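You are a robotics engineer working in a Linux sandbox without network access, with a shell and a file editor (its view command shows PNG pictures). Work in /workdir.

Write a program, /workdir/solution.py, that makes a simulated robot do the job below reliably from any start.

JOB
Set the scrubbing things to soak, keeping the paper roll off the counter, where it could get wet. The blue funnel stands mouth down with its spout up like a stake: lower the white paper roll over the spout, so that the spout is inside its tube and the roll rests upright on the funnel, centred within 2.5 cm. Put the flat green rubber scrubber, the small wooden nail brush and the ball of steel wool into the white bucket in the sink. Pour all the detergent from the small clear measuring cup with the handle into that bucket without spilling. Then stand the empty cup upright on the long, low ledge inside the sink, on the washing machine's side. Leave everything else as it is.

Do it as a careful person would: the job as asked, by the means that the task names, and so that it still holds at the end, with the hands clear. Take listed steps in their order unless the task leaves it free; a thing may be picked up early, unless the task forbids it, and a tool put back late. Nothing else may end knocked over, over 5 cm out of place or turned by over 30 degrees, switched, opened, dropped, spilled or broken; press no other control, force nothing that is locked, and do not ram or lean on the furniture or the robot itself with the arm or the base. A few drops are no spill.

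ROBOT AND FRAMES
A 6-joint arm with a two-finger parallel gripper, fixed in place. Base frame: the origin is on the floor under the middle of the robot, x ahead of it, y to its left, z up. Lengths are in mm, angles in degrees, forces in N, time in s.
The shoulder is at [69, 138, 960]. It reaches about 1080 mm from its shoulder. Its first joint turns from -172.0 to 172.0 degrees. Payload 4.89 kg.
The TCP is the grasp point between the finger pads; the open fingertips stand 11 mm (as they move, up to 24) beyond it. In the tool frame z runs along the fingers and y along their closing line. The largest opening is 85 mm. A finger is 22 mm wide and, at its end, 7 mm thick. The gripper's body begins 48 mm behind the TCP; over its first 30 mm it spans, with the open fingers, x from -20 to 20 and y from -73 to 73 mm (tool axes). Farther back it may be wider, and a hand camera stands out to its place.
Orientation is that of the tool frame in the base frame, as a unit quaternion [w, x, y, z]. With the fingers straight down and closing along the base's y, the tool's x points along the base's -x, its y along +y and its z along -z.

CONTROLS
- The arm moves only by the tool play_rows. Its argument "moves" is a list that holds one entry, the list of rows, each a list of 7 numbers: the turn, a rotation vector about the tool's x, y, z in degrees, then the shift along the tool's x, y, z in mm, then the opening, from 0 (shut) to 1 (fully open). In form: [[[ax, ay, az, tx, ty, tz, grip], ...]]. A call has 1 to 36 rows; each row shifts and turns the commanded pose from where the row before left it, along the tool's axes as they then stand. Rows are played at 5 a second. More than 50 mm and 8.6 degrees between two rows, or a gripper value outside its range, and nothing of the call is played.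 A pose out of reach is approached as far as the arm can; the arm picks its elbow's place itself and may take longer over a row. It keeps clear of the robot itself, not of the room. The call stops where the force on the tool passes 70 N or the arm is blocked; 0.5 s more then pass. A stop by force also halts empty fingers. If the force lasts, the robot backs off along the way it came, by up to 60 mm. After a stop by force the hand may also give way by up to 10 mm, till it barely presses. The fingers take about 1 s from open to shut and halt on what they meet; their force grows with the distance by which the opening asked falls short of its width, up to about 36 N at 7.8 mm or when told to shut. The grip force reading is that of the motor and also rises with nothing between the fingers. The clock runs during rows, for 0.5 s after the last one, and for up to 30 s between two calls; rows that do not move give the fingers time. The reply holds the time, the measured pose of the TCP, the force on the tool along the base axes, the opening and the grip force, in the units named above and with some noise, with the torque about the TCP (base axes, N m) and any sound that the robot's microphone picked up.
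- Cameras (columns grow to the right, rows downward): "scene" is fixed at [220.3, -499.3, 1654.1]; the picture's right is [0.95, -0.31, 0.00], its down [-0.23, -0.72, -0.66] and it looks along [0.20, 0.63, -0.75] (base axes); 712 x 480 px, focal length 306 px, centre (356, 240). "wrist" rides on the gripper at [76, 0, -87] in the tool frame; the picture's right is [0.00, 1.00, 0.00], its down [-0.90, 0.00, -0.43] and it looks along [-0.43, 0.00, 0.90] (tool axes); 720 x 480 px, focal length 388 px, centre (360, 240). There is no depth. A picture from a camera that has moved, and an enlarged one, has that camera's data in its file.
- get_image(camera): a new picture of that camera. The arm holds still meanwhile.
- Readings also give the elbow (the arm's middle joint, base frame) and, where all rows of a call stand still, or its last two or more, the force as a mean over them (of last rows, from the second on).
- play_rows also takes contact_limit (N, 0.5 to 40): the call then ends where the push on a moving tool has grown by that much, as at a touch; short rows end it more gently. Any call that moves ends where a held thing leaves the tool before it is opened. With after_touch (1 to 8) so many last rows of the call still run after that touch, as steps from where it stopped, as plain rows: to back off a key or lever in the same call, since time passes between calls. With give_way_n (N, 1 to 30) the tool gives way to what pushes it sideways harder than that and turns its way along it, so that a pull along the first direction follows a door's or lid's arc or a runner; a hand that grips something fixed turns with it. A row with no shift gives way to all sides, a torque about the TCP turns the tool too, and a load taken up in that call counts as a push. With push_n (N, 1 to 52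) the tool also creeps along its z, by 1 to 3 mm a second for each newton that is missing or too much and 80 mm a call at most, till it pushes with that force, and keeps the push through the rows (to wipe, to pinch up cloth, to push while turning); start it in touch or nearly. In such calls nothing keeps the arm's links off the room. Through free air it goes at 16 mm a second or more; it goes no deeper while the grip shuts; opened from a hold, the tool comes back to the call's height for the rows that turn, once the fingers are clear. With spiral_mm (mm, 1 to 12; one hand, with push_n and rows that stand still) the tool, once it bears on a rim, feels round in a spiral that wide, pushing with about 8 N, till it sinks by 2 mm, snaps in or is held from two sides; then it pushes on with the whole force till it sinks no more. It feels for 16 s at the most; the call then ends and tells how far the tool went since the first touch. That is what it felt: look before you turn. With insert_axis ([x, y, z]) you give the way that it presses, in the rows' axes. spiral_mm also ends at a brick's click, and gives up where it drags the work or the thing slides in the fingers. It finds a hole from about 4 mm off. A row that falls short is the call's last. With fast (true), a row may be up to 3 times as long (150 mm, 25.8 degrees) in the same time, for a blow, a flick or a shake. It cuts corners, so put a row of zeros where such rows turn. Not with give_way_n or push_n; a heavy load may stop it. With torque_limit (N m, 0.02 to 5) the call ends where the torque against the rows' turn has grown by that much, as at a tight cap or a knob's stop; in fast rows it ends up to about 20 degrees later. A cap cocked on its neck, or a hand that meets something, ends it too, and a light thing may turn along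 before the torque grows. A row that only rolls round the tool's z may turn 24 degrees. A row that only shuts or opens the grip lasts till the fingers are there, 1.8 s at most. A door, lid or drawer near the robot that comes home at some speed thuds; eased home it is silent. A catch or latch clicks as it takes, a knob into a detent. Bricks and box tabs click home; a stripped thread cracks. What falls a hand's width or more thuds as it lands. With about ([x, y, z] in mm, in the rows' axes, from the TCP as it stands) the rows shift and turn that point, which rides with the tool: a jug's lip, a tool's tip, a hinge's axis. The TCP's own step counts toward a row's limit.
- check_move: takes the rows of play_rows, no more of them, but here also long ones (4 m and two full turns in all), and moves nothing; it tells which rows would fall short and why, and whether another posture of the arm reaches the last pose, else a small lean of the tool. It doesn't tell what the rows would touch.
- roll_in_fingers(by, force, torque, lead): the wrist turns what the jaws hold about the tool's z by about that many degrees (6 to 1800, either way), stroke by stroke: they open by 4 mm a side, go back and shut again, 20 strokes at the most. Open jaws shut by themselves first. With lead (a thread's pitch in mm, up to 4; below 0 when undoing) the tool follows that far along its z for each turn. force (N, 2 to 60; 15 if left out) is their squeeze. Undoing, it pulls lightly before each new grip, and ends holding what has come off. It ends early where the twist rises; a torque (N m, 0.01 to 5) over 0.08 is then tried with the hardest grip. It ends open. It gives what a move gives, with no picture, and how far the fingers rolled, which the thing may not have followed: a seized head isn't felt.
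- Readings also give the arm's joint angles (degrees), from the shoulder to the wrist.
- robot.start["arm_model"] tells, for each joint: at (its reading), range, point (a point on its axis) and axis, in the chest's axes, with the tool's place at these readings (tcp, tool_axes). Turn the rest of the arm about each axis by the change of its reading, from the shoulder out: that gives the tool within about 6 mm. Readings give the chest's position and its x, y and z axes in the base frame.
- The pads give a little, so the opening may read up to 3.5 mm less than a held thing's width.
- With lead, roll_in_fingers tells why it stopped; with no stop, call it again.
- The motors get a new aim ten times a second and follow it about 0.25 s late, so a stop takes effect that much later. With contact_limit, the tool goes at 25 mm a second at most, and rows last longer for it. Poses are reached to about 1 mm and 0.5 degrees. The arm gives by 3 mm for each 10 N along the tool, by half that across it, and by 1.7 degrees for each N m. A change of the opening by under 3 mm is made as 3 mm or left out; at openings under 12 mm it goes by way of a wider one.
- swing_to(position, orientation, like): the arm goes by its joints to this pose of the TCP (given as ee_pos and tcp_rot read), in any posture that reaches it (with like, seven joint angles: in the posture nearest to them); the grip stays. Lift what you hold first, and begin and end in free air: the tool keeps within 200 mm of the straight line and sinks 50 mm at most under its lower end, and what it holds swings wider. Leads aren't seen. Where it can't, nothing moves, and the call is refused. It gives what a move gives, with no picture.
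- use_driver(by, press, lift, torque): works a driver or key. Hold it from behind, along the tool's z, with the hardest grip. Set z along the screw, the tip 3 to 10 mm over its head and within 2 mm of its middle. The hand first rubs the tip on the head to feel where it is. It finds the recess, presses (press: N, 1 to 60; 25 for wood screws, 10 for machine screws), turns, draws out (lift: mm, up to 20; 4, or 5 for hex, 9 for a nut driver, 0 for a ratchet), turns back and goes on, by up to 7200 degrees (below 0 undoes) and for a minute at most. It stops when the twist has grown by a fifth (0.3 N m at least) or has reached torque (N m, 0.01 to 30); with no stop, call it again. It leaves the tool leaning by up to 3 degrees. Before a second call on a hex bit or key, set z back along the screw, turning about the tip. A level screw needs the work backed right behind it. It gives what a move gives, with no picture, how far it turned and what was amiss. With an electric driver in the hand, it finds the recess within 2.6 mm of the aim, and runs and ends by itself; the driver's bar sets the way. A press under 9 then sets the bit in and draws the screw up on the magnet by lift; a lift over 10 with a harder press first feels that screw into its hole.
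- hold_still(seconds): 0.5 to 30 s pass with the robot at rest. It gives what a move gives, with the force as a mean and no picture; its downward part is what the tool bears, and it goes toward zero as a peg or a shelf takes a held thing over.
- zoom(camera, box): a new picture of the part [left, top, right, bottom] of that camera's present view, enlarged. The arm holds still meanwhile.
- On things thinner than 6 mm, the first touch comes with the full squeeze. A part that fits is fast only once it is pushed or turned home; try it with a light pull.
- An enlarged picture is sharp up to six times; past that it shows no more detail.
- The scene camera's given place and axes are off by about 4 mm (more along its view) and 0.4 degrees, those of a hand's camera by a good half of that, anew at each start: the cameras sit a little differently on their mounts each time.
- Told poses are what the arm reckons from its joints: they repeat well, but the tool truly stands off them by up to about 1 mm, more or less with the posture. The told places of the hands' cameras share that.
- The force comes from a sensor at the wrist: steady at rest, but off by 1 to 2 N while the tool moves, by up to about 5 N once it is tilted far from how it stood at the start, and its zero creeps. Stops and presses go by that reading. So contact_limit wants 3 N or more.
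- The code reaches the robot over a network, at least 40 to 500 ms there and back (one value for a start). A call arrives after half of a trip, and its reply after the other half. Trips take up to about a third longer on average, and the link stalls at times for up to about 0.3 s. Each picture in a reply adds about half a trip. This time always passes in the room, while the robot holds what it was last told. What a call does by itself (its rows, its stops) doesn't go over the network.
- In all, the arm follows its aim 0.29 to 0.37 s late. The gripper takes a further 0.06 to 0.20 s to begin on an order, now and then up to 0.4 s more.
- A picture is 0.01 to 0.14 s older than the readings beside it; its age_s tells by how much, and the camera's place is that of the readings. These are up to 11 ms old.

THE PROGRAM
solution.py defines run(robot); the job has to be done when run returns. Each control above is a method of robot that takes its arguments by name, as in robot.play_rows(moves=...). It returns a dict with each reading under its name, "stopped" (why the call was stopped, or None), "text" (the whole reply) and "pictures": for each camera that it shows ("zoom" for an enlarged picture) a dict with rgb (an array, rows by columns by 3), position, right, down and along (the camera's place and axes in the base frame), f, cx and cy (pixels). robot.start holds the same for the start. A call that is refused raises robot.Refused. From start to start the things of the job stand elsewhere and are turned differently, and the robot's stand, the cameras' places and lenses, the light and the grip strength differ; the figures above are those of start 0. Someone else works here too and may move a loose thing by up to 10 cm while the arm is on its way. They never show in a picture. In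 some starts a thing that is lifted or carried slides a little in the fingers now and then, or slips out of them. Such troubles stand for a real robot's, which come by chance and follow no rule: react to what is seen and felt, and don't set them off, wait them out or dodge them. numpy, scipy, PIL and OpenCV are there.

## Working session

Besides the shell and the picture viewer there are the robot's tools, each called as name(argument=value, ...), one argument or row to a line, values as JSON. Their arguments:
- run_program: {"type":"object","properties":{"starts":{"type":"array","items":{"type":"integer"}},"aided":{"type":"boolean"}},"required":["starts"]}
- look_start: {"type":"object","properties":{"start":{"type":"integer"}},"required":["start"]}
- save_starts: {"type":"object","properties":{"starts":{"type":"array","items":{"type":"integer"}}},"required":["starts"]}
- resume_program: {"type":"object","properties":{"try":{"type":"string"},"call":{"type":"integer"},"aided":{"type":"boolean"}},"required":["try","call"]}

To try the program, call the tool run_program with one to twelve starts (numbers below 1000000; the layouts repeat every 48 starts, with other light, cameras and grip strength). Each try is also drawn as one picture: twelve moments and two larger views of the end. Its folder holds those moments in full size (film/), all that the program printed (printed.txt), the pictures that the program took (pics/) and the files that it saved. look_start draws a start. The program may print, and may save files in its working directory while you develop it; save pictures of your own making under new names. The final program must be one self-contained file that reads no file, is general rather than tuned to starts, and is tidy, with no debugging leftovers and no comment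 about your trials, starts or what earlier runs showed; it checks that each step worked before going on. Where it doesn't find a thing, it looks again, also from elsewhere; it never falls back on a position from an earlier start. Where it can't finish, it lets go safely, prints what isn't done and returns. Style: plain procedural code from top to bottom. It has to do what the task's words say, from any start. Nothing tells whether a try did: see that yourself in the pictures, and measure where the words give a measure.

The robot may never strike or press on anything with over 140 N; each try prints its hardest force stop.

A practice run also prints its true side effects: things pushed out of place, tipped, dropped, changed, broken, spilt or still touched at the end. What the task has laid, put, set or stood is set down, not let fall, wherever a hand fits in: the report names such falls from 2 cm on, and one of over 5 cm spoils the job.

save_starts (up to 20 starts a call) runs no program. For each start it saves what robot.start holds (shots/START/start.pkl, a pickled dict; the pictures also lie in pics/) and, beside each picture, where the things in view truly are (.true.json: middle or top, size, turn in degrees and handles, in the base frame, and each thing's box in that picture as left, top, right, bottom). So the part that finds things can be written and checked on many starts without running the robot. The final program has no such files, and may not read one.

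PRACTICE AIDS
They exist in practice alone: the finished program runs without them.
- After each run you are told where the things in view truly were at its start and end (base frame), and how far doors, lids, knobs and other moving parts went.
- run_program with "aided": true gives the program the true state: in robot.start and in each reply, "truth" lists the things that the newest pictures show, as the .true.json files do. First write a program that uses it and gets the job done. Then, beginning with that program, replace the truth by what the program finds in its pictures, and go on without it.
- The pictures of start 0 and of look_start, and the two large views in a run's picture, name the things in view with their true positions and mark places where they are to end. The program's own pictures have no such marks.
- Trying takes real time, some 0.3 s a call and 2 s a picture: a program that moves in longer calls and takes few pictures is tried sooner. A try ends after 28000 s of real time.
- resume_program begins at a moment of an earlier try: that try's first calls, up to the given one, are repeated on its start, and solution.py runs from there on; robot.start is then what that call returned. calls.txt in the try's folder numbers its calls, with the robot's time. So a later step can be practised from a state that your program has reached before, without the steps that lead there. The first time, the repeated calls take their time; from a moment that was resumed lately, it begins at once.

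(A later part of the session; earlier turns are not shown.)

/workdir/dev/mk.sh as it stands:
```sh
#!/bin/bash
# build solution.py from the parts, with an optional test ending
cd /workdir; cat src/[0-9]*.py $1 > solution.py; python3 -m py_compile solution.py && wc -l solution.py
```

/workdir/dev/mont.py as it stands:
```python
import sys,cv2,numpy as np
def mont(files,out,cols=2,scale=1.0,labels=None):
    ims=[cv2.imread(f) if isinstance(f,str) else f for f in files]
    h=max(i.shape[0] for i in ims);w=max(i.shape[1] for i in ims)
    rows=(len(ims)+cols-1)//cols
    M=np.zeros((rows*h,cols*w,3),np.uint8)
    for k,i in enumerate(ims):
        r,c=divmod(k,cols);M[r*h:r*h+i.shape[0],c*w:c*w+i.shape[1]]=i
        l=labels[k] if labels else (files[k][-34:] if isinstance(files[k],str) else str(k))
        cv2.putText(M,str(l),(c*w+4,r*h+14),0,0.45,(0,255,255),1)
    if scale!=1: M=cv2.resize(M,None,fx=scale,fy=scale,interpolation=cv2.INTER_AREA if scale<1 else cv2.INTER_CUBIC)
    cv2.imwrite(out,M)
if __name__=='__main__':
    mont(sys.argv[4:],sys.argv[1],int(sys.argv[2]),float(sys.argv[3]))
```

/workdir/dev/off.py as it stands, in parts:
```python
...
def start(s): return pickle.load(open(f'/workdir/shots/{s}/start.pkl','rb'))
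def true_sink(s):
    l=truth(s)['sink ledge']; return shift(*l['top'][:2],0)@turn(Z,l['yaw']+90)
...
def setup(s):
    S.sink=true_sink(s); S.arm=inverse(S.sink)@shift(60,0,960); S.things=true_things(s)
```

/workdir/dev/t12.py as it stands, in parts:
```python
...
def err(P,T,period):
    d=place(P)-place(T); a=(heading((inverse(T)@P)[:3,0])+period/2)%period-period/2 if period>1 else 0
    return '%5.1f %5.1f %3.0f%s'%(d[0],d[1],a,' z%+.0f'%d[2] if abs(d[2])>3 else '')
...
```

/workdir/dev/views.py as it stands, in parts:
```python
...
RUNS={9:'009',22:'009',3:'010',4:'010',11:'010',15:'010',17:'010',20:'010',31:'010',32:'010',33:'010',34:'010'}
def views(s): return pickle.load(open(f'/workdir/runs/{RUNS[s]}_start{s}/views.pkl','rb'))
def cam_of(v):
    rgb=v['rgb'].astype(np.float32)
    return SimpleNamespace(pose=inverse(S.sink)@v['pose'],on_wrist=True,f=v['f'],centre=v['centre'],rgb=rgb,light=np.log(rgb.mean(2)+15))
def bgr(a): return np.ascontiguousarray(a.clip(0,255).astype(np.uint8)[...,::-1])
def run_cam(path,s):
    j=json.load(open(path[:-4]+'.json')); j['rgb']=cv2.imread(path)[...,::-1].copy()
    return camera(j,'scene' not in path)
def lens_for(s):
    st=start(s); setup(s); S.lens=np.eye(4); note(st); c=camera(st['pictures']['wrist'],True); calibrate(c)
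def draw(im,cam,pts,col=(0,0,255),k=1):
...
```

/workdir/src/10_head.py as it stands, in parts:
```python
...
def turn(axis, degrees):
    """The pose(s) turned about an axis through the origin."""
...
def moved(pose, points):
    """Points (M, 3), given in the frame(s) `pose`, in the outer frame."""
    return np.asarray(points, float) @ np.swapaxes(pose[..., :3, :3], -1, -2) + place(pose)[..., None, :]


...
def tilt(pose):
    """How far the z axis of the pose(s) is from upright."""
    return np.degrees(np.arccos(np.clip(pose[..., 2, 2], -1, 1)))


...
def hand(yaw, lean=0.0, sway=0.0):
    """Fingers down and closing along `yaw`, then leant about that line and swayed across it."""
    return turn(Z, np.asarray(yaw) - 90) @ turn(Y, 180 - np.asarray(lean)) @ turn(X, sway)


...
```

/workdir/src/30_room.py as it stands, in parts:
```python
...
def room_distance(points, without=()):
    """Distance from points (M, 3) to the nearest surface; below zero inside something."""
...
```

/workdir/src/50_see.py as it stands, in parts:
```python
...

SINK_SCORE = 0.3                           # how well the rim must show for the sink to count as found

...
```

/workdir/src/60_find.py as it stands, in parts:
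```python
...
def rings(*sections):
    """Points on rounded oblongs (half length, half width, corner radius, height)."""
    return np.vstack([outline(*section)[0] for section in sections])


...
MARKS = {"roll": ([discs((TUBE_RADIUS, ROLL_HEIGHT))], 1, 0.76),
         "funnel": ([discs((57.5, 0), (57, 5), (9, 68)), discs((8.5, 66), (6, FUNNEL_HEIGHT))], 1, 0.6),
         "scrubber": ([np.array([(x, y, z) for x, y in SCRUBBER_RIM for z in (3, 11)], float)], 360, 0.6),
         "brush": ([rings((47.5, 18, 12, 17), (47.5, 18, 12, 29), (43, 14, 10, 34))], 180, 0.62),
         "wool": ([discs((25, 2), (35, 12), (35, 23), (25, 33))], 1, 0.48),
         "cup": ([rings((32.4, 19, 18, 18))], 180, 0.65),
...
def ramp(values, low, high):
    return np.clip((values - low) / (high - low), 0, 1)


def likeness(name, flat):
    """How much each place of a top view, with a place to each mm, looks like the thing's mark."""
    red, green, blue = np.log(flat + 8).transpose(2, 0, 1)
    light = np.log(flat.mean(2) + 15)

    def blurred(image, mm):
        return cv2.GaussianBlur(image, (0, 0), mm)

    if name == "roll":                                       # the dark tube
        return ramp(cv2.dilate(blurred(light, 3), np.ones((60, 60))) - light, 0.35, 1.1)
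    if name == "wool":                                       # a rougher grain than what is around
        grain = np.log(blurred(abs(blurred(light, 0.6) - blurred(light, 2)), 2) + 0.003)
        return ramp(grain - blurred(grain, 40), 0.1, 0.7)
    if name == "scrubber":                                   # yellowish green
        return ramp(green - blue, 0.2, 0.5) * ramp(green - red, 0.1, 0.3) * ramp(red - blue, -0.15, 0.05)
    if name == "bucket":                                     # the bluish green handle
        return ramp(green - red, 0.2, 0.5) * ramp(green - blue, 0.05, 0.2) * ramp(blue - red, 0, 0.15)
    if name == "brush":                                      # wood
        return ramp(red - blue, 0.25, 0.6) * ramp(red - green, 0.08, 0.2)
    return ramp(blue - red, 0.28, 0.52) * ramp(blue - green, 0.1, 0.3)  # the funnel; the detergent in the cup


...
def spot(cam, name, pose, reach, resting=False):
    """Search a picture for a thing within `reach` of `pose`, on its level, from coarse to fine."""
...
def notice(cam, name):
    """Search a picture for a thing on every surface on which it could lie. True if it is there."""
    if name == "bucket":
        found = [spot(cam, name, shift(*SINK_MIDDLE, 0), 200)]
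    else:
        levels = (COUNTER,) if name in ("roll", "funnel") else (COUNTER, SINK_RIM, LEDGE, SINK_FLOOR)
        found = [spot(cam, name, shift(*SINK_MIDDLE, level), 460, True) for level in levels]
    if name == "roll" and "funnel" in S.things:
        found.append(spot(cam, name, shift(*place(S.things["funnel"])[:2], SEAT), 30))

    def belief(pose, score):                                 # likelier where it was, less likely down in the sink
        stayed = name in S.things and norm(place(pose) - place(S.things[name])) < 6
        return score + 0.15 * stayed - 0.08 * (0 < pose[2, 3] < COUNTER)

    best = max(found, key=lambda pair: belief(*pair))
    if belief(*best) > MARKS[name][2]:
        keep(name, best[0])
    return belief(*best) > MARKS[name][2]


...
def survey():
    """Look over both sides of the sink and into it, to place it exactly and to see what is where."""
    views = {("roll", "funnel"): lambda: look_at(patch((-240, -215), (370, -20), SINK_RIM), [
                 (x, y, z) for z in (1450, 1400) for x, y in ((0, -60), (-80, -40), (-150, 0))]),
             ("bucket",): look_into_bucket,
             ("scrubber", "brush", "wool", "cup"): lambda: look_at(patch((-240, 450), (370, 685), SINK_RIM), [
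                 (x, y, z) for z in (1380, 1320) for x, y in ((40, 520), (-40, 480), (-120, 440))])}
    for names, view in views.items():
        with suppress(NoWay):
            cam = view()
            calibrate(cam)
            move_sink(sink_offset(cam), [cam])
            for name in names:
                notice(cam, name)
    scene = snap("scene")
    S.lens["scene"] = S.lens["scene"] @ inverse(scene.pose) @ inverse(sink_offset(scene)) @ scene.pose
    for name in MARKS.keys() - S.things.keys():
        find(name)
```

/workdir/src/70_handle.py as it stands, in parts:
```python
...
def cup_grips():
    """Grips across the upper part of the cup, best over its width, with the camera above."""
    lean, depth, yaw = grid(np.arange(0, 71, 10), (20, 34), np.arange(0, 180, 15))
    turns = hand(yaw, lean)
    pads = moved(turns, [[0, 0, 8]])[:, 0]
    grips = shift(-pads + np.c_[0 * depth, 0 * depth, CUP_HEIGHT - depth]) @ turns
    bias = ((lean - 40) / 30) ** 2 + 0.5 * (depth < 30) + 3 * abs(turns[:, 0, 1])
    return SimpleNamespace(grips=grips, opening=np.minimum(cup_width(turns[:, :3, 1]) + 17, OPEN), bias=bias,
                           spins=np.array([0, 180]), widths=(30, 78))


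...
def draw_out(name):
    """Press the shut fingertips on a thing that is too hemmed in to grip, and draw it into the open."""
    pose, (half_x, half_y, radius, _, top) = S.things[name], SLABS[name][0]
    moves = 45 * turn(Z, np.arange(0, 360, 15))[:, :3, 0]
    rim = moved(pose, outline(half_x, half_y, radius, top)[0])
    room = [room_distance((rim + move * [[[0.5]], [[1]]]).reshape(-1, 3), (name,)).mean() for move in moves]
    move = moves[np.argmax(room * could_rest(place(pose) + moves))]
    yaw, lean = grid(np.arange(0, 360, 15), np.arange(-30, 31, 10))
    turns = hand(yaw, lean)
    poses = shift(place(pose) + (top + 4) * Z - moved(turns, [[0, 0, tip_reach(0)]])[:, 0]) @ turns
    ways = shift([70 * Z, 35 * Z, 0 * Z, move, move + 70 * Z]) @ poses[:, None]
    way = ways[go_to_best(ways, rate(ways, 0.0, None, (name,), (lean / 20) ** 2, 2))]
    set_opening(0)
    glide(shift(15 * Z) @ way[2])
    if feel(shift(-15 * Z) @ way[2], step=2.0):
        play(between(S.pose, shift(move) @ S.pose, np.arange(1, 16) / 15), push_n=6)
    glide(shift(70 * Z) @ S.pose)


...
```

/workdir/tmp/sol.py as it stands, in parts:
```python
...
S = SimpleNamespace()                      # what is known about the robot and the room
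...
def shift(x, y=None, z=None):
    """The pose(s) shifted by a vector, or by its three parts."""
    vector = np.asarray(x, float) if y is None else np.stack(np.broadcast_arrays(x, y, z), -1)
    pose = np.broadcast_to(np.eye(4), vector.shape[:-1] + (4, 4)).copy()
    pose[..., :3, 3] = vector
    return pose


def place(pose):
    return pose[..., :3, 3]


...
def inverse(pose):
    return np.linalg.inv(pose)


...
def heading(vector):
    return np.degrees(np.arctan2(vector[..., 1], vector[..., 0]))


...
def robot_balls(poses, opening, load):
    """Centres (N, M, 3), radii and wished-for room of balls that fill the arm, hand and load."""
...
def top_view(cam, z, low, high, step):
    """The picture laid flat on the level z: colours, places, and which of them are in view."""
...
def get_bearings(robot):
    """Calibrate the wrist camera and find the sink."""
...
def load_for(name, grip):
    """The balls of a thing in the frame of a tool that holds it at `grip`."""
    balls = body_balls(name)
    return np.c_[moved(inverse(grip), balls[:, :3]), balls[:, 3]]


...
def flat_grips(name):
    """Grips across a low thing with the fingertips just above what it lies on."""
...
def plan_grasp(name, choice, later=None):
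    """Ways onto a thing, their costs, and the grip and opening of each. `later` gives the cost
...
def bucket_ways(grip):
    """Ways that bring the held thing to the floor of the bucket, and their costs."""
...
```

```bash
cd /workdir/dev && export OMP_NUM_THREADS=1 && sed -i "s/return camera(j,'scene' not in path)/return camera(j,'scene' if 'scene' in path else 'wrist')/; s/S.lens=np.eye(4); note(st); c=camera(st\['pictures'\]\['wrist'\],True)/S.lens={'scene':np.eye(4),'wrist':np.eye(4)}; note(st); c=camera(st['pictures']['wrist'],'wrist')/" views.py && cat > t3.py <<'EOF'
from off import *
import sol
o=sol.search_sink; sc=[]
def w(c):
    r=o(c); sc.append(r); return 1
sol.search_sink=w
E=[]
for s in range(36):
    get_bearings(SimpleNamespace(start=start(s))); d=inverse(true_sink(s))@S.sink; E.append([*place(d@shift(70,240,0))[:2]-[70,240],heading(d[:3,0])])
print((np.sort(sc)*100).round()); print(np.abs(E).max(0))
EOF
python3 t3.py; cd ..; dev/mk.sh
```

```text
[ 80.  82.  82.  87.  88.  89.  93. 102. 103. 106. 107. 107. 113. 114. 114. 115. 116. 117. 117. 118. 120. 121. 121. 122. 122. 123. 123. 123. 124. 125. 125.
 128. 132. 133. 136. 137.]
[11.8 12.1  1. ]
1269 solution.py
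```

run_program(
  starts=[1,20],
)

```text
start 1: the program ran to its end; ended at 734 s after 222 calls; force stops 0; side effects: none; picture: runs/021_start1/film.png
truly, at the start (base frame, mm): kitchen roll middle [499.0, -373.0, 1029.0], turned 84.0 degrees; funnel middle [688.0, -350.0, 976.0], turned 161.0 degrees; silicone scrubber middle [885.0, 294.0, 935.0], turned -90.0 degrees; bucket middle [653.0, 79.0, 751.0], turned -84.0 degrees; nail brush middle [439.0, 370.0, 931.0], turned -10.0 degrees; steel scourer middle [676.0, 398.0, 931.0], turned -146.0 degrees; measuring cup middle [855.0, 432.0, 957.0], turned -71.0 degrees; sink ledge top [600.0, -208.0, 828.0], turned -90.0 degrees
truly, at the end (base frame, mm): kitchen roll middle [696.0, -355.0, 1086.0], turned 82.0 degrees; funnel middle [688.0, -347.0, 976.0], turned 161.0 degrees; silicone scrubber middle [616.0, 104.0, 633.0], turned 144.0 degrees; bucket middle [653.0, 79.0, 751.0], turned -84.0 degrees; nail brush middle [658.0, 50.0, 643.0], turned 60.0 degrees; steel scourer middle [649.0, 156.0, 653.0], turned 159.0 degrees; measuring cup middle [855.0, 432.0, 957.0], turned -71.0 degrees; sink ledge top [600.0, -208.0, 828.0], turned -90.0 degrees; swivel spout middle [814.0, 87.0, 1019.0], turned to 35.5 degrees (shut -35.0, open 60.0); bucket handle middle [667.0, -56.0, 886.0], turned to -0.0 degrees (shut 0.0, open 164.0); cold tap handle middle [877.0, 75.0, 969.0], turned to 0.0 degrees (shut 0.0, open 80.0)
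truly, parts that move: hand soap pump slides from 0 (shut) to 9 (open) mm: -0 at the start, -0 to -0 on the way, -0 at the end; castile soap pump slides from 0 (shut) to 9 (open) mm: -0 at the start, -0 to -0 on the way, -0 at the end; swivel spout turns from -35 (shut) to 60 (open) degrees: 35.5 at the start, 35.5 to 35.5 on the way, 35.5 at the end; cold tap handle turns from 0 (shut) to 80 (open) degrees: 0 at the start, 0 to 0 on the way, 0 at the end; hot tap handle turns from 0 (shut) to 80 (open) degrees: 0 at the start, 0 to 0 on the way, 0 at the end; bucket handle turns from 0 (shut) to 164 (open) degrees: -0 at the start, -0 to -0 on the way, -0 at the end; soil level dial turns from 0 (shut) to 114 (open) degrees: 76 at the start, 76 to 76 on the way, 76 at the end; wash temperature dial turns from 0 (shut) to 114 (open) degrees: 76 at the start, 76 to 76 on the way, 76 at the end
  . roll touch 9.0
  . roll off [-1 -5 55]
  . scrubber touch -4.0
  . scrubber in bucket 0.94 [ -4   0 -10]
  . brush touch -8.0
  . brush in bucket 0.89 [  3  13 -15]
  . wool touch 11.0
  . wool in bucket 0.68 [  2   7 -22]
trouble: no clear way
trouble: the hand cannot be set on the cup
trouble: the hand cannot be set on the cup
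trouble: the hand cannot be set on the cup
not done: pour the detergent into the bucket
trouble: the emptied cup is not in the hand
trouble: the emptied cup is not in the hand
trouble: the emptied cup is not in the hand
trouble: the emptied cup is not in the hand
not done: stand the cup on the ledge

start 20: the program ran to its end; ended at 990 s after 306 calls; force stops 0; side effects: none; picture: runs/021_start20/film.png
truly, at the start (base frame, mm): kitchen roll middle [464.0, -532.0, 1029.0], turned 96.0 degrees; funnel middle [712.0, -509.0, 976.0], turned 40.0 degrees; silicone scrubber middle [835.0, 144.0, 935.0], turned -90.0 degrees; bucket middle [603.0, -54.0, 751.0], turned -84.0 degrees; nail brush middle [414.0, 307.0, 931.0], turned -8.0 degrees; steel scourer middle [622.0, 279.0, 931.0], turned -12.0 degrees; measuring cup middle [755.0, 297.0, 957.0], turned 156.0 degrees; sink ledge top [550.0, -358.0, 828.0], turned -90.0 degrees; night light middle [614.0, 330.0, 1216.0], turned 0.0 degrees; outlet test button middle [613.0, 343.0, 1168.0], slid to -0.0 (shut 0.0, open 2.0)
truly, at the end (base frame, mm): kitchen roll middle [707.0, -516.0, 1086.0], turned -153.0 degrees; funnel middle [712.0, -509.0, 976.0], turned 41.0 degrees; silicone scrubber middle [602.0, 9.0, 633.0], turned 141.0 degrees; bucket middle [602.0, -54.0, 751.0], turned -84.0 degrees; nail brush middle [414.0, 282.0, 932.0], turned -8.0 degrees; steel scourer middle [556.0, -67.0, 643.0], turned -66.0 degrees; measuring cup middle [755.0, 297.0, 957.0], turned 156.0 degrees; sink ledge top [550.0, -358.0, 828.0], turned -90.0 degrees; swivel spout middle [764.0, -63.0, 1019.0], turned to 35.5 degrees (shut -35.0, open 60.0); bucket handle middle [616.0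, -190.0, 886.0], turned to -0.0 degrees (shut 0.0, open 164.0); cold tap handle middle [827.0, -75.0, 969.0], turned to 0.0 degrees (shut 0.0, open 80.0); hand soap pump middle [725.0, -348.0, 976.0], slid to -0.0 (shut 0.0, open 9.0)
truly, parts that move: outlet test button slides from 0 (shut) to 2 (open) mm: -0 at the start, -0 to -0 on the way, -0 at the end; hand soap pump slides from 0 (shut) to 9 (open) mm: -0 at the start, -0 to -0 on the way, -0 at the end; castile soap pump slides from 0 (shut) to 9 (open) mm: -0 at the start, -0 to -0 on the way, -0 at the end; swivel spout turns from -35 (shut) to 60 (open) degrees: 35.5 at the start, 35.5 to 35.5 on the way, 35.5 at the end; cold tap handle turns from 0 (shut) to 80 (open) degrees: 0 at the start, 0 to 0 on the way, 0 at the end; bucket handle turns from 0 (shut) to 164 (open) degrees: -0 at the start, -0 to -0 on the way, -0 at the end; hot tap handle turns from 0 (shut) to 80 (open) degrees: 0 at the start, 0 to 0 on the way, 0 at the end; soil level dial turns from 0 (shut) to 114 (open) degrees: 76 at the start, 76 to 76 on the way, 76 at the end
  . roll touch 8.0
  . roll off [ 8 -2 55]
  . scrubber touch 0.46
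  . scrubber in bucket 0.94 [ -4   1 -24]
trouble: the brush is nowhere to be seen
trouble: the brush is nowhere to be seen
trouble: the brush is nowhere to be seen
trouble: the brush is nowhere to be seen
not done: put the nail brush into the bucket
  . wool touch -4.0
  . wool in bucket 0.56 [ -5  -9 -21]
trouble: the hand cannot be set on the cup
trouble: the hand cannot be set on the cup
trouble: the hand cannot be set on the cup
trouble: the hand cannot be set on the cup
not done: pour the detergent into the bucket
trouble: the emptied cup is not in the hand
trouble: the emptied cup is not in the hand
trouble: the emptied cup is not in the hand
trouble: the emptied cup is not in the hand
not done: stand the cup on the ledge
```

```bash
cd /workdir/dev && python3 -c "
from views import *
a=sorted(glob.glob('../runs/021_start1/pics/*_wrist.png')); b=sorted(glob.glob('../runs/021_start20/pics/*_wrist.png')); print(len(a),len(b))
mont(a[18:26]+b[10:14]+b[-4:],'../tmp/m.png',4,0.55)
"
```

```text
62 119
```

View /workdir/tmp/m.png

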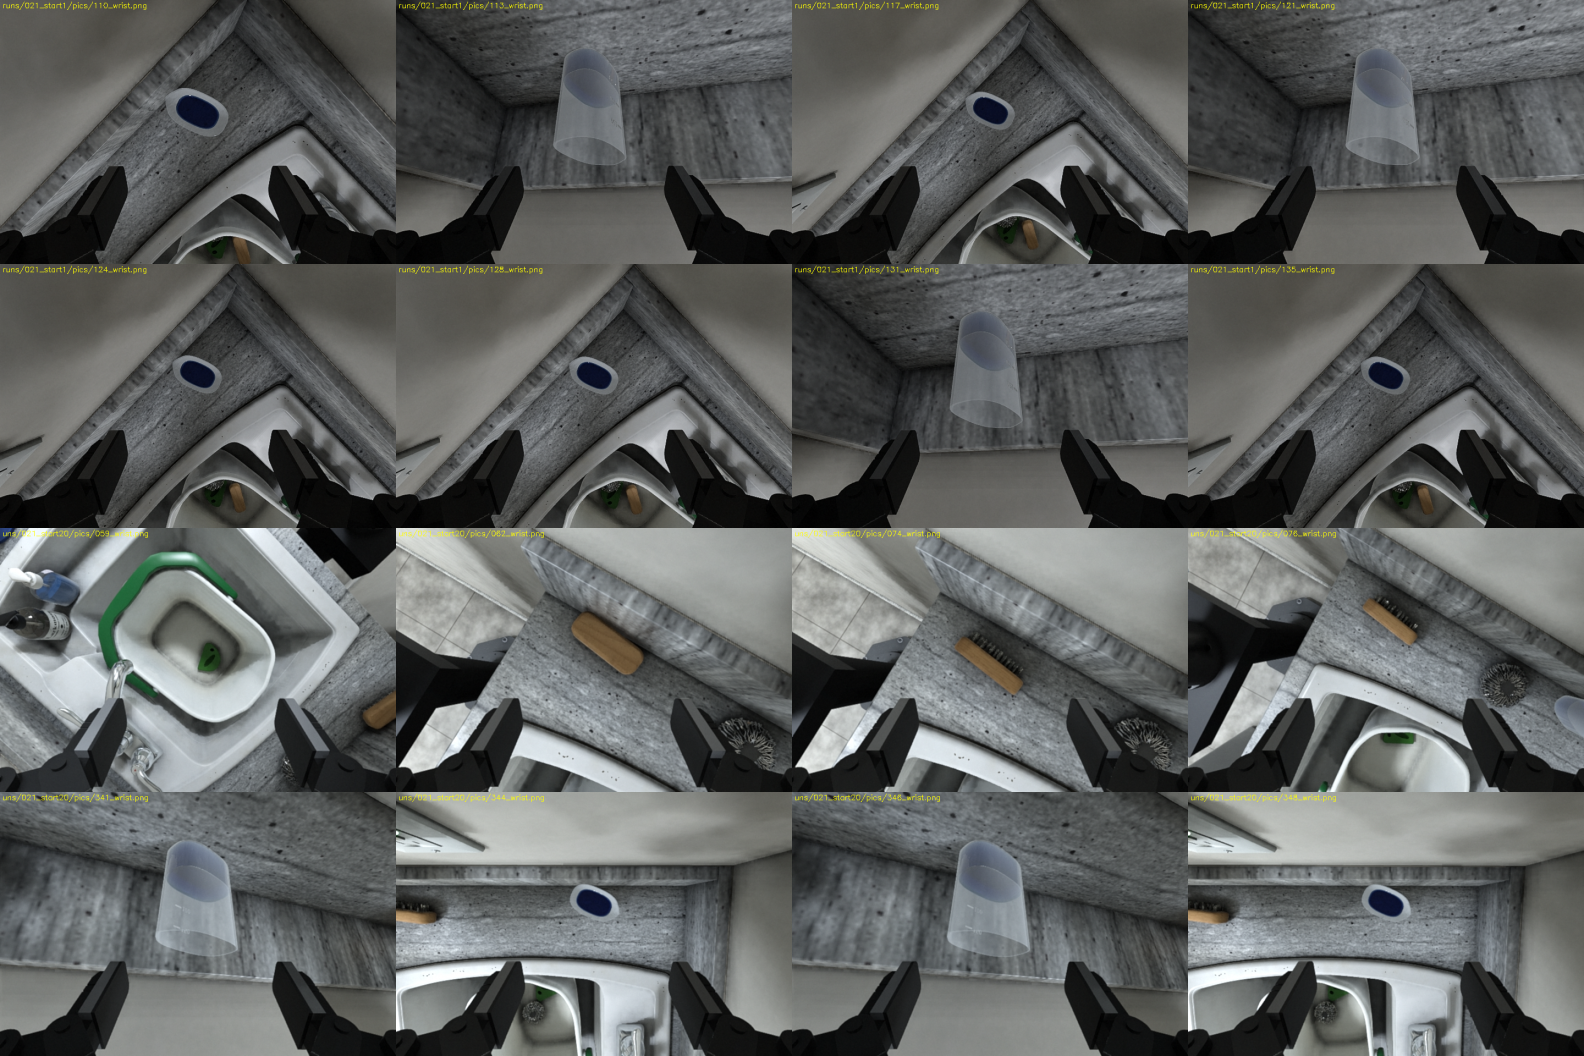

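```bash
cd /workdir && cat > dev/ed.py <<'EOF'
def edit(p,*pairs):
    p='/workdir/src/'+p; s=open(p).read()
    for a,b in pairs:
        assert s.count(a)==1,(p,a,s.count(a)); s=s.replace(a,b)
    open(p,'w').write(s)
EOF
cd dev && python3 - <<'EOF'
from ed import edit
edit('70_handle.py',("    turns = hand(yaw, lean)\n    pads = moved(turns, [[0, 0, 8]])","    turns = hand(yaw, -lean)\n    pads = moved(turns, [[0, 0, 8]])"),
("    moves = 45 * turn(Z, np.arange(0, 360, 15))[:, :3, 0]\n","    moves = 60 * (pose @ turn(Z, [40, -40, 140, -140]))[:, :3, 0]          # mostly lengthwise, or it would roll over\n"),
("np.arange(1, 16) / 15), push_n=6)","np.arange(1, 21) / 20), push_n=5)"))
edit('60_find.py',('''         "wool": (''','''         "tipped brush": ([rings((48, 18, 8, 5), (48, 18, 8, 31))], 180, 0.62),
         "wool": ('''),
('''    if name == "brush":                                      # wood
''','''    if name == "tipped brush":                               # wood, and the rough bristles next to it
        wood = likeness("brush", flat)
        return np.maximum(wood, likeness("wool", flat) * ramp(blurred(wood, 14), 0.02, 0.08))
    if name == "brush":                                      # wood
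'''),
('''    if name == "roll" and "funnel" in S.things:
''','''    if name == "brush":
        found += [spot(cam, "tipped brush", pose, 20, True) for pose, score in found if 0.25 < score < 0.7]
    if name == "roll" and "funnel" in S.things:
'''),("    for name in MARKS.keys() - S.things.keys():\n","    for name in [name for names in views for name in names if name not in S.things]:\n"))
EOF
cat > t20.py <<'EOF'
from views import *
from t12 import err
lens_for(20); T=inverse(S.sink)@shift(414,282,914)@turn(Z,-8); S.placed=set()
for f in sorted(glob.glob('../runs/021_start20/pics/*_wrist.png'))[11:17]:
    cam=run_cam(f,20)
    print(f[-13:],*['%s q%.2f |'%(err(P,T,180),q) for P,q in (spot(cam,n,T,60) for n in ('brush','tipped brush'))])
EOF
python3 t20.py; export OMP_NUM_THREADS=1; (python3 t8.py $(seq 0 17) > ../tmp/a.txt &  sleep 1; python3 t8.py $(seq 18 35) > ../tmp/b.txt; wait); cat ../tmp/a.txt ../tmp/b.txt | awk -F'|' '{printf "%s%s\n",$1,$6}' | paste - - -; grep -n get_image ../runs/021_start20/calls.txt | sed -n 10,16p
```

```text
062_wrist.png  -1.0  26.0   0 q0.89 |  -2.0  25.0  -3 q0.58 |
074_wrist.png  -2.0  -8.0   8 q0.53 |   2.0  -1.0  -1 q0.75 |
076_wrist.png  -1.0  -7.0   8 q0.53 |   2.0  -2.0   0 q0.73 |
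078_wrist.png   1.0  -7.0   8 q0.56 |   5.0  -3.0   0 q0.76 |
081_wrist.png   0.0   0.0   0 q0.00 |   0.0   0.0   0 q0.00 |
083_wrist.png   0.0   0.0   0 q0.00 |   0.0   0.0   0 q0.00 |
0  cup c3.1 g8 t40 y60 p0.1 l1.0 3s	1  cup c2.8 g8 t40 y75 p0.0 l1.6 3s	2  cup c4.0 g6 t40 y15 p0.0 l1.1 4s
3  cup c3.1 g8 t40 y60 p0.1 l1.0 3s	4  cup c3.3 g8 t40 y45 p0.0 l0.6 4s	5  cup c3.0 g8 t40 y60 p0.0 l1.0 3s
6  cup c2.1 g8 t40 y90 p0.0 l1.6 4s	7  cup c2.1 g8 t40 y90 p0.0 l1.6 4s	8  cup c2.1 g8 t40 y90 p0.0 l1.6 4s
9  cup c3.7 g7 t40 y30 p0.0 l0.6 5s	10  cup c2.3 g8 t40 y75 p0.0 l1.1 3s	11  cup c2.7 g8 t40 y90 p0.7 l1.6 5s
12  cup c2.1 g8 t40 y90 p0.0 l1.6 4s	13  cup c2.8 g8 t40 y75 p0.0 l1.6 4s	14  cup c3.3 g8 t40 y45 p0.0 l0.6 4s
15  cup c2.1 g8 t40 y90 p0.0 l1.6 5s	16  cup c3.2 g8 t40 y60 p0.1 l1.1 4s	17  cup c2.1 g8 t40 y90 p0.0 l1.6 4s
18  cup c2.8 g8 t40 y75 p0.0 l1.6 4s	19  cup c3.8 g8 t40 y45 p0.5 l0.6 5s	20  cup c3.3 g6 t40 y45 p0.0 l0.6 3s
21  cup c4.0 g6 t40 y15 p0.0 l1.1 3s	22  cup c3.7 g7 t40 y30 p0.0 l0.6 4s	23  cup c2.1 g8 t40 y90 p0.0 l1.6 4s
24  cup c2.3 g8 t40 y75 p0.0 l1.1 3s	25  cup c2.3 g8 t40 y75 p0.0 l1.1 3s	26  cup c2.3 g8 t40 y75 p0.0 l1.1 3s
27  cup c2.1 g8 t40 y90 p0.0 l1.6 3s	28  cup c2.1 g8 t40 y90 p0.0 l1.6 4s	29  cup c2.8 g8 t40 y75 p0.0 l1.6 3s
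30  cup c2.1 g8 t40 y90 p0.0 l1.6 4s	31  cup c4.0 g6 t40 y15 p0.0 l1.1 3s	32  cup c3.3 g8 t40 y45 p0.0 l0.6 4s
33  cup c2.3 g8 t40 y75 p0.0 l1.1 4s	34  cup c2.1 g8 t40 y90 p0.0 l1.6 4s	35  cup c3.1 g8 t40 y60 p0.0 l1.1 4s
28:28 71.7 s get_image
30:30 76.4 s get_image
37:37 95.7 s get_image
45:45 116.8 s get_image
47:47 122.4 s get_image
56:56 150.6 s get_image
58:58 153.9 s get_image
```

```bash
cd /workdir && sed -i 's/^SINK_SCORE = 0.3 /SINK_SCORE = 0.5 /' src/50_see.py && dev/mk.sh
```

```text
1275 solution.py
```

run_program(
  starts=[1,20,29,11],
)

```text
start 1: the program ran to its end; ended at 329 s after 112 calls; force stops 0; side effects: none; picture: runs/022_start1/film.png
truly, at the start (base frame, mm): kitchen roll middle [499.0, -373.0, 1029.0], turned 84.0 degrees; funnel middle [688.0, -350.0, 976.0], turned 161.0 degrees; silicone scrubber middle [885.0, 294.0, 935.0], turned -90.0 degrees; bucket middle [653.0, 79.0, 751.0], turned -84.0 degrees; nail brush middle [439.0, 370.0, 931.0], turned -10.0 degrees; steel scourer middle [676.0, 398.0, 931.0], turned -146.0 degrees; measuring cup middle [855.0, 432.0, 957.0], turned -71.0 degrees; sink ledge top [600.0, -208.0, 828.0], turned -90.0 degrees
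truly, at the end (base frame, mm): kitchen roll middle [699.0, -352.0, 1086.0], turned 143.0 degrees; funnel middle [685.0, -346.0, 976.0], turned 161.0 degrees; silicone scrubber middle [619.0, 105.0, 633.0], turned 145.0 degrees; bucket middle [653.0, 79.0, 751.0], turned -84.0 degrees; nail brush middle [659.0, 52.0, 643.0], turned 60.0 degrees; steel scourer middle [650.0, 156.0, 653.0], turned 164.0 degrees; measuring cup middle [597.0, -198.0, 871.0], turned 132.0 degrees; sink ledge top [600.0, -208.0, 828.0], turned -90.0 degrees; swivel spout middle [814.0, 87.0, 1019.0], turned to 35.5 degrees (shut -35.0, open 60.0); bucket handle middle [667.0, -56.0, 886.0], turned to -0.0 degrees (shut 0.0, open 164.0); cold tap handle middle [877.0, 75.0, 969.0], turned to 0.0 degrees (shut 0.0, open 80.0)
truly, parts that move: hand soap pump slides from 0 (shut) to 9 (open) mm: -0 at the start, -0 to -0 on the way, -0 at the end; castile soap pump slides from 0 (shut) to 9 (open) mm: -0 at the start, -0 to -0 on the way, -0 at the end; swivel spout turns from -35 (shut) to 60 (open) degrees: 35.5 at the start, 35.5 to 35.5 on the way, 35.5 at the end; cold tap handle turns from 0 (shut) to 80 (open) degrees: 0 at the start, 0 to 0 on the way, 0 at the end; hot tap handle turns from 0 (shut) to 80 (open) degrees: 0 at the start, 0 to 0 on the way, 0 at the end; bucket handle turns from 0 (shut) to 164 (open) degrees: -0 at the start, -0 to -0 on the way, -0 at the end; soil level dial turns from 0 (shut) to 114 (open) degrees: 76 at the start, 76 to 76 on the way, 76 at the end; wash temperature dial turns from 0 (shut) to 114 (open) degrees: 76 at the start, 76 to 76 on the way, 76 at the end
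  . roll touch 8.0
  . roll off [ 7  0 55]
  . scrubber touch -3.0
  . scrubber in bucket 0.95 [ -4   0 -10]
  . brush touch -7.0
  . brush in bucket 0.89 [  4  15 -15]
  . wool touch 10.0
  . wool in bucket 0.67 [  1   8 -22]
  . cup left 0.0
  . cup touch -4.0
  . cup picture 388.0

start 20: the program ran to its end; ended at 334 s after 118 calls; force stops 0; side effects: none; picture: runs/022_start20/film.png
truly, at the start (base frame, mm): kitchen roll middle [464.0, -532.0, 1029.0], turned 96.0 degrees; funnel middle [712.0, -509.0, 976.0], turned 40.0 degrees; silicone scrubber middle [835.0, 144.0, 935.0], turned -90.0 degrees; bucket middle [603.0, -54.0, 751.0], turned -84.0 degrees; nail brush middle [414.0, 307.0, 931.0], turned -8.0 degrees; steel scourer middle [622.0, 279.0, 931.0], turned -12.0 degrees; measuring cup middle [755.0, 297.0, 957.0], turned 156.0 degrees; sink ledge top [550.0, -358.0, 828.0], turned -90.0 degrees; night light middle [614.0, 330.0, 1216.0], turned 0.0 degrees; outlet test button middle [613.0, 343.0, 1168.0], slid to -0.0 (shut 0.0, open 2.0)
truly, at the end (base frame, mm): kitchen roll middle [707.0, -517.0, 1086.0], turned -151.0 degrees; funnel middle [712.0, -508.0, 976.0], turned 40.0 degrees; silicone scrubber middle [604.0, 8.0, 633.0], turned 139.0 degrees; bucket middle [603.0, -54.0, 751.0], turned -84.0 degrees; nail brush middle [570.0, -69.0, 643.0], turned 32.0 degrees; steel scourer middle [550.0, 10.0, 652.0], turned -53.0 degrees; measuring cup middle [550.0, -355.0, 871.0], turned -33.0 degrees; sink ledge top [550.0, -358.0, 828.0], turned -90.0 degrees; swivel spout middle [764.0, -63.0, 1019.0], turned to 35.5 degrees (shut -35.0, open 60.0); bucket handle middle [617.0, -189.0, 886.0],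 turned to -0.0 degrees (shut 0.0, open 164.0); cold tap handle middle [827.0, -75.0, 969.0], turned to 0.0 degrees (shut 0.0, open 80.0); hand soap pump middle [725.0, -348.0, 976.0], slid to -0.0 (shut 0.0, open 9.0)
truly, parts that move: outlet test button slides from 0 (shut) to 2 (open) mm: -0 at the start, -0 to -0 on the way, -0 at the end; hand soap pump slides from 0 (shut) to 9 (open) mm: -0 at the start, -0 to -0 on the way, -0 at the end; castile soap pump slides from 0 (shut) to 9 (open) mm: -0 at the start, -0 to -0 on the way, -0 at the end; swivel spout turns from -35 (shut) to 60 (open) degrees: 35.5 at the start, 35.5 to 35.5 on the way, 35.5 at the end; cold tap handle turns from 0 (shut) to 80 (open) degrees: 0 at the start, 0 to 0 on the way, 0 at the end; bucket handle turns from 0 (shut) to 164 (open) degrees: -0 at the start, -0 to -0 on the way, -0 at the end; hot tap handle turns from 0 (shut) to 80 (open) degrees: 0 at the start, 0 to 0 on the way, 0 at the end; soil level dial turns from 0 (shut) to 114 (open) degrees: 76 at the start, 76 to 76 on the way, 76 at the end
  . roll touch 7.0
  . roll off [ 7 -3 55]
  . scrubber touch 0.86
  . scrubber in bucket 0.94 [ -1   0 -24]
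  . brush touch -9.0
  . brush in bucket 0.9 [-5 -4 -3]
  . wool touch 9.0
  . wool in bucket 0.48 [  1   2 -29]
  . cup left 0.0
  . cup touch -4.0
  . cup picture 388.0

start 29: the program ran to its end; ended at 388 s after 125 calls; force stops 0; side effects: none; picture: runs/022_start29/film.png
truly, at the start (base frame, mm): kitchen roll middle [585.0, 100.0, 1029.0], turned 120.0 degrees; funnel middle [744.0, 216.0, 976.0], turned 95.0 degrees; silicone scrubber middle [417.0, 834.0, 935.0], turned -45.0 degrees; bucket middle [391.0, 504.0, 751.0], turned -39.0 degrees; nail brush middle [18.0, 544.0, 931.0], turned 165.0 degrees; steel scourer middle [127.0, 748.0, 931.0], turned 7.0 degrees; measuring cup middle [321.0, 910.0, 957.0], turned 149.0 degrees; sink ledge top [571.0, 277.0, 828.0], turned -45.0 degrees
truly, at the end (base frame, mm): kitchen roll middle [746.0, 206.0, 1085.0], turned 153.0 degrees; funnel middle [738.0, 217.0, 976.0], turned 95.0 degrees; silicone scrubber middle [352.0, 493.0, 633.0], turned -172.0 degrees; bucket middle [391.0, 504.0, 751.0], turned -39.0 degrees; nail brush middle [415.0, 487.0, 643.0], turned 105.0 degrees; steel scourer middle [335.0, 547.0, 655.0], turned 8.0 degrees; measuring cup middle [564.0, 283.0, 871.0], turned -5.0 degrees; sink ledge top [571.0, 277.0, 828.0], turned -45.0 degrees; swivel spout middle [514.0, 638.0, 1019.0], turned to 35.5 degrees (shut -35.0, open 60.0); bucket handle middle [497.0, 418.0, 886.0], turned to -0.0 degrees (shut 0.0, open 164.0); night light middle [130.0, 809.0, 1216.0], turned 45.0 degrees; cold tap handle middle [566.0, 673.0, 969.0], turned to 0.0 degrees (shut 0.0, open 80.0)
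truly, parts that move: hand soap pump slides from 0 (shut) to 9 (open) mm: -0 at the start, -0 to -0 on the way, -0 at the end; castile soap pump slides from 0 (shut) to 9 (open) mm: -0 at the start, -0 to -0 on the way, -0 at the end; swivel spout turns from -35 (shut) to 60 (open) degrees: 35.5 at the start, 35.5 to 35.5 on the way, 35.5 at the end; cold tap handle turns from 0 (shut) to 80 (open) degrees: 0 at the start, 0 to 0 on the way, 0 at the end; bucket handle turns from 0 (shut) to 164 (open) degrees: -0 at the start, -0 to -0 on the way, -0 at the end; hot tap handle turns from 0 (shut) to 80 (open) degrees: 0 at the start, 0 to 0 on the way, 0 at the end; soil level dial turns from 0 (shut) to 114 (open) degrees: 76 at the start, 76 to 76 on the way, 76 at the end; wash temperature dial turns from 0 (shut) to 114 (open) degrees: 76 at the start, 76 to 76 on the way, 76 at the end
  . roll touch 8.0
  . roll off [ 1 -6 55]
  . scrubber touch -4.0
  . scrubber in bucket 0.93 [-3 -2 -9]
  . brush touch -6.0
  . brush in bucket 0.89 [  5  14 -16]
  . wool touch -0.08
  . wool in bucket 0.5 [ -2   6 -20]
  . cup left 0.0
  . cup touch -3.0
  . cup picture 388.0

start 11: the program ran to its end; ended at 325 s after 111 calls; force stops 0; side effects: silicone scrubber was let fall 5 cm into its place; picture: runs/022_start11/film.png
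truly, at the start (base frame, mm): kitchen roll middle [171.0, -564.0, 1029.0], turned 129.0 degrees; funnel middle [443.0, -788.0, 976.0], turned -103.0 degrees; silicone scrubber middle [904.0, -347.0, 935.0], turned -135.0 degrees; bucket middle [559.0, -329.0, 751.0], turned -46.0 degrees; nail brush middle [653.0, 91.0, 931.0], turned 57.0 degrees; steel scourer middle [699.0, -11.0, 931.0], turned 177.0 degrees; measuring cup middle [866.0, -122.0, 957.0], turned -178.0 degrees; sink ledge top [348.0, -501.0, 828.0], turned -135.0 degrees
truly, at the end (base frame, mm): kitchen roll middle [448.0, -782.0, 1086.0], turned -111.0 degrees; funnel middle [445.0, -787.0, 976.0], turned -103.0 degrees; silicone scrubber middle [505.0, -302.0, 633.0], turned 40.0 degrees; bucket middle [554.0, -336.0, 751.0], turned -47.0 degrees; nail brush middle [582.0, -355.0, 643.0], turned -50.0 degrees; steel scourer middle [477.0, -314.0, 655.0], turned 66.0 degrees; measuring cup middle [360.0, -495.0, 871.0], turned -1.0 degrees; sink ledge top [348.0, -501.0, 828.0], turned -135.0 degrees; swivel spout middle [708.0, -443.0, 1019.0], turned to 35.5 degrees (shut -35.0, open 60.0); bucket handle middle [647.0, -435.0, 886.0], turned to -0.0 degrees (shut 0.0, open 164.0); night light middle [880.0, -59.0, 1216.0], turned -45.0 degrees; cold tap handle middle [744.0, -496.0, 969.0], turned to 0.0 degrees (shut 0.0, open 80.0); hand soap pump middle [452.0, -614.0, 976.0], slid to -0.0 (shut 0.0, open 9.0)
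truly, parts that move: hand soap pump slides from 0 (shut) to 9 (open) mm: -0 at the start, -0 to -0 on the way, -0 at the end; castile soap pump slides from 0 (shut) to 9 (open) mm: -0 at the start, -0 to -0 on the way, -0 at the end; swivel spout turns from -35 (shut) to 60 (open) degrees: 35.5 at the start, 35.5 to 35.5 on the way, 35.5 at the end; cold tap handle turns from 0 (shut) to 80 (open) degrees: 0 at the start, 0 to 0 on the way, 0 at the end; bucket handle turns from 0 (shut) to 164 (open) degrees: -0 at the start, -0 to -0 on the way, -0 at the end; hot tap handle turns from 0 (shut) to 80 (open) degrees: 0 at the start, 0 to 0 on the way, 0 at the end; soil level dial turns from 0 (shut) to 114 (open) degrees: 76 at the start, 76 to 76 on the way, 76 at the end; wash temperature dial turns from 0 (shut) to 114 (open) degrees: 76 at the start, 76 to 76 on the way, 76 at the end
  . roll touch 8.0
  . roll off [ 8 -4 55]
  . scrubber touch 23.0
  . scrubber in bucket 0.94 [  8  -6 -47]
  . brush touch -4.0
  . brush in bucket 0.86 [  2   0 -20]
  . wool touch 30.0
  . wool in bucket 0.49 [ -6  -8 -50]
  . cup left 0.0
  . cup touch -3.0
  . cup picture 388.0
```

```bash
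cd /workdir/dev && cat > t21.py <<'EOF'
from views import *
for s in (11,20,1):
    setup(s); S.placed=set()
    ways,cost,grips,op=plan_grasp('scrubber',flat_grips('scrubber')); g=grips[cost.argmin()]; del S.things['scrubber']
    S.held='scrubber';S.grip=g;S.load=load_for('scrubber',g);S.width=60
    ways,cost=bucket_ways(g); w=ways[cost.argmin()]; B=inverse(S.things['bucket'])
    print(s,'thing',place(B@w[-1]@inverse(g)),'tilt',tilt(w[-1]@inverse(g)).round(),'tcp',place(B@w[-1]),'z',(B@w[-1])[:3,2]*100)
    for up in (0,23):
        P=shift(up*(place(w[0])-place(w[-1]))/350)@w[-1]
        c,r,_=robot_balls(P[None],60,S.load); gp=room_distance(c[0])-r
        print('  ',up,[(int(k),int(gp[k]),moved(B,c[0,k:k+1])[0].round().astype(int).tolist(),int(r[k])) for k in np.argsort(gp) if c[0,k,2]>650][:3])
acc={}
for z in (627,660):
  acc=[]
  for s in RUNS:
    v=views(s); setup(s); cam=cam_of(v['C']); c=SimpleNamespace(**vars(cam)); c.pose=inverse(S.things['bucket'])@cam.pose
    flat,_,seen=top_view(c,z,(-200,-160),(200,160),0.6); acc.append(flat/np.median(flat)*140)
  im=bgr(np.mean(acc,0).transpose(1,0,2)[::-1])
  for v in range(-200,200,20): im[::4,int((v+200)/.6)]=(0,255,255) if v%100==0 else (255,150,150)
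  for v in range(-140,160,20): im[int((v+160)/.6),::4]=(0,255,255) if v%100==0 else (255,150,150)
  if z==627: ims=[im]
fs=sorted(glob.glob('../runs/022_start11/pics/*_wrist.png'))
mont(ims+[cv2.imread(fs[9])],'../tmp/m.png',2,1)
EOF
python3 t21.py
```

```text
11 thing [-69.5  -3.1 650.8] tilt 26.0 tcp [-68.7   4.5 674.1] z [-28.3   6.7 -95.7]
   0 [(20, 11, [-99, -112, 934], 43), (19, 12, [-99, -138, 934], 43), (17, 13, [-99, -136, 934], 42)]
   23 [(119, 24, [-78, 64, 806], 22), (125, 26, [-77, 35, 656], 2), (124, 30, [-57, 32, 659], 2)]
20 thing [-72.2   2.1 650.2] tilt 26.0 tcp [-65.6  -1.5 673.4] z [-10.7 -27.  -95.7]
   0 [(34, 15, [-72, 65, 760], 27), (29, 15, [-40, 64, 905], 43), (31, 16, [-40, 63, 903], 42)]
   23 [(34, 14, [-71, 68, 783], 27), (32, 19, [-42, 59, 900], 42), (33, 22, [-45, 52, 873], 42)]
1 thing [-35.6 -33.7 640.2] tilt 12.0 tcp [-35.2 -34.5 664.6] z [ 16.5 -37.2 -91.4]
   0 [(30, 17, [-80, 65, 909], 42), (29, 18, [-75, 55, 886], 43), (31, 20, [-75, 55, 884], 42)]
   23 [(29, 20, [-77, 60, 908], 43), (31, 21, [-77, 59, 907], 42), (137, 22, [-35, -75, 666], 2)]
```

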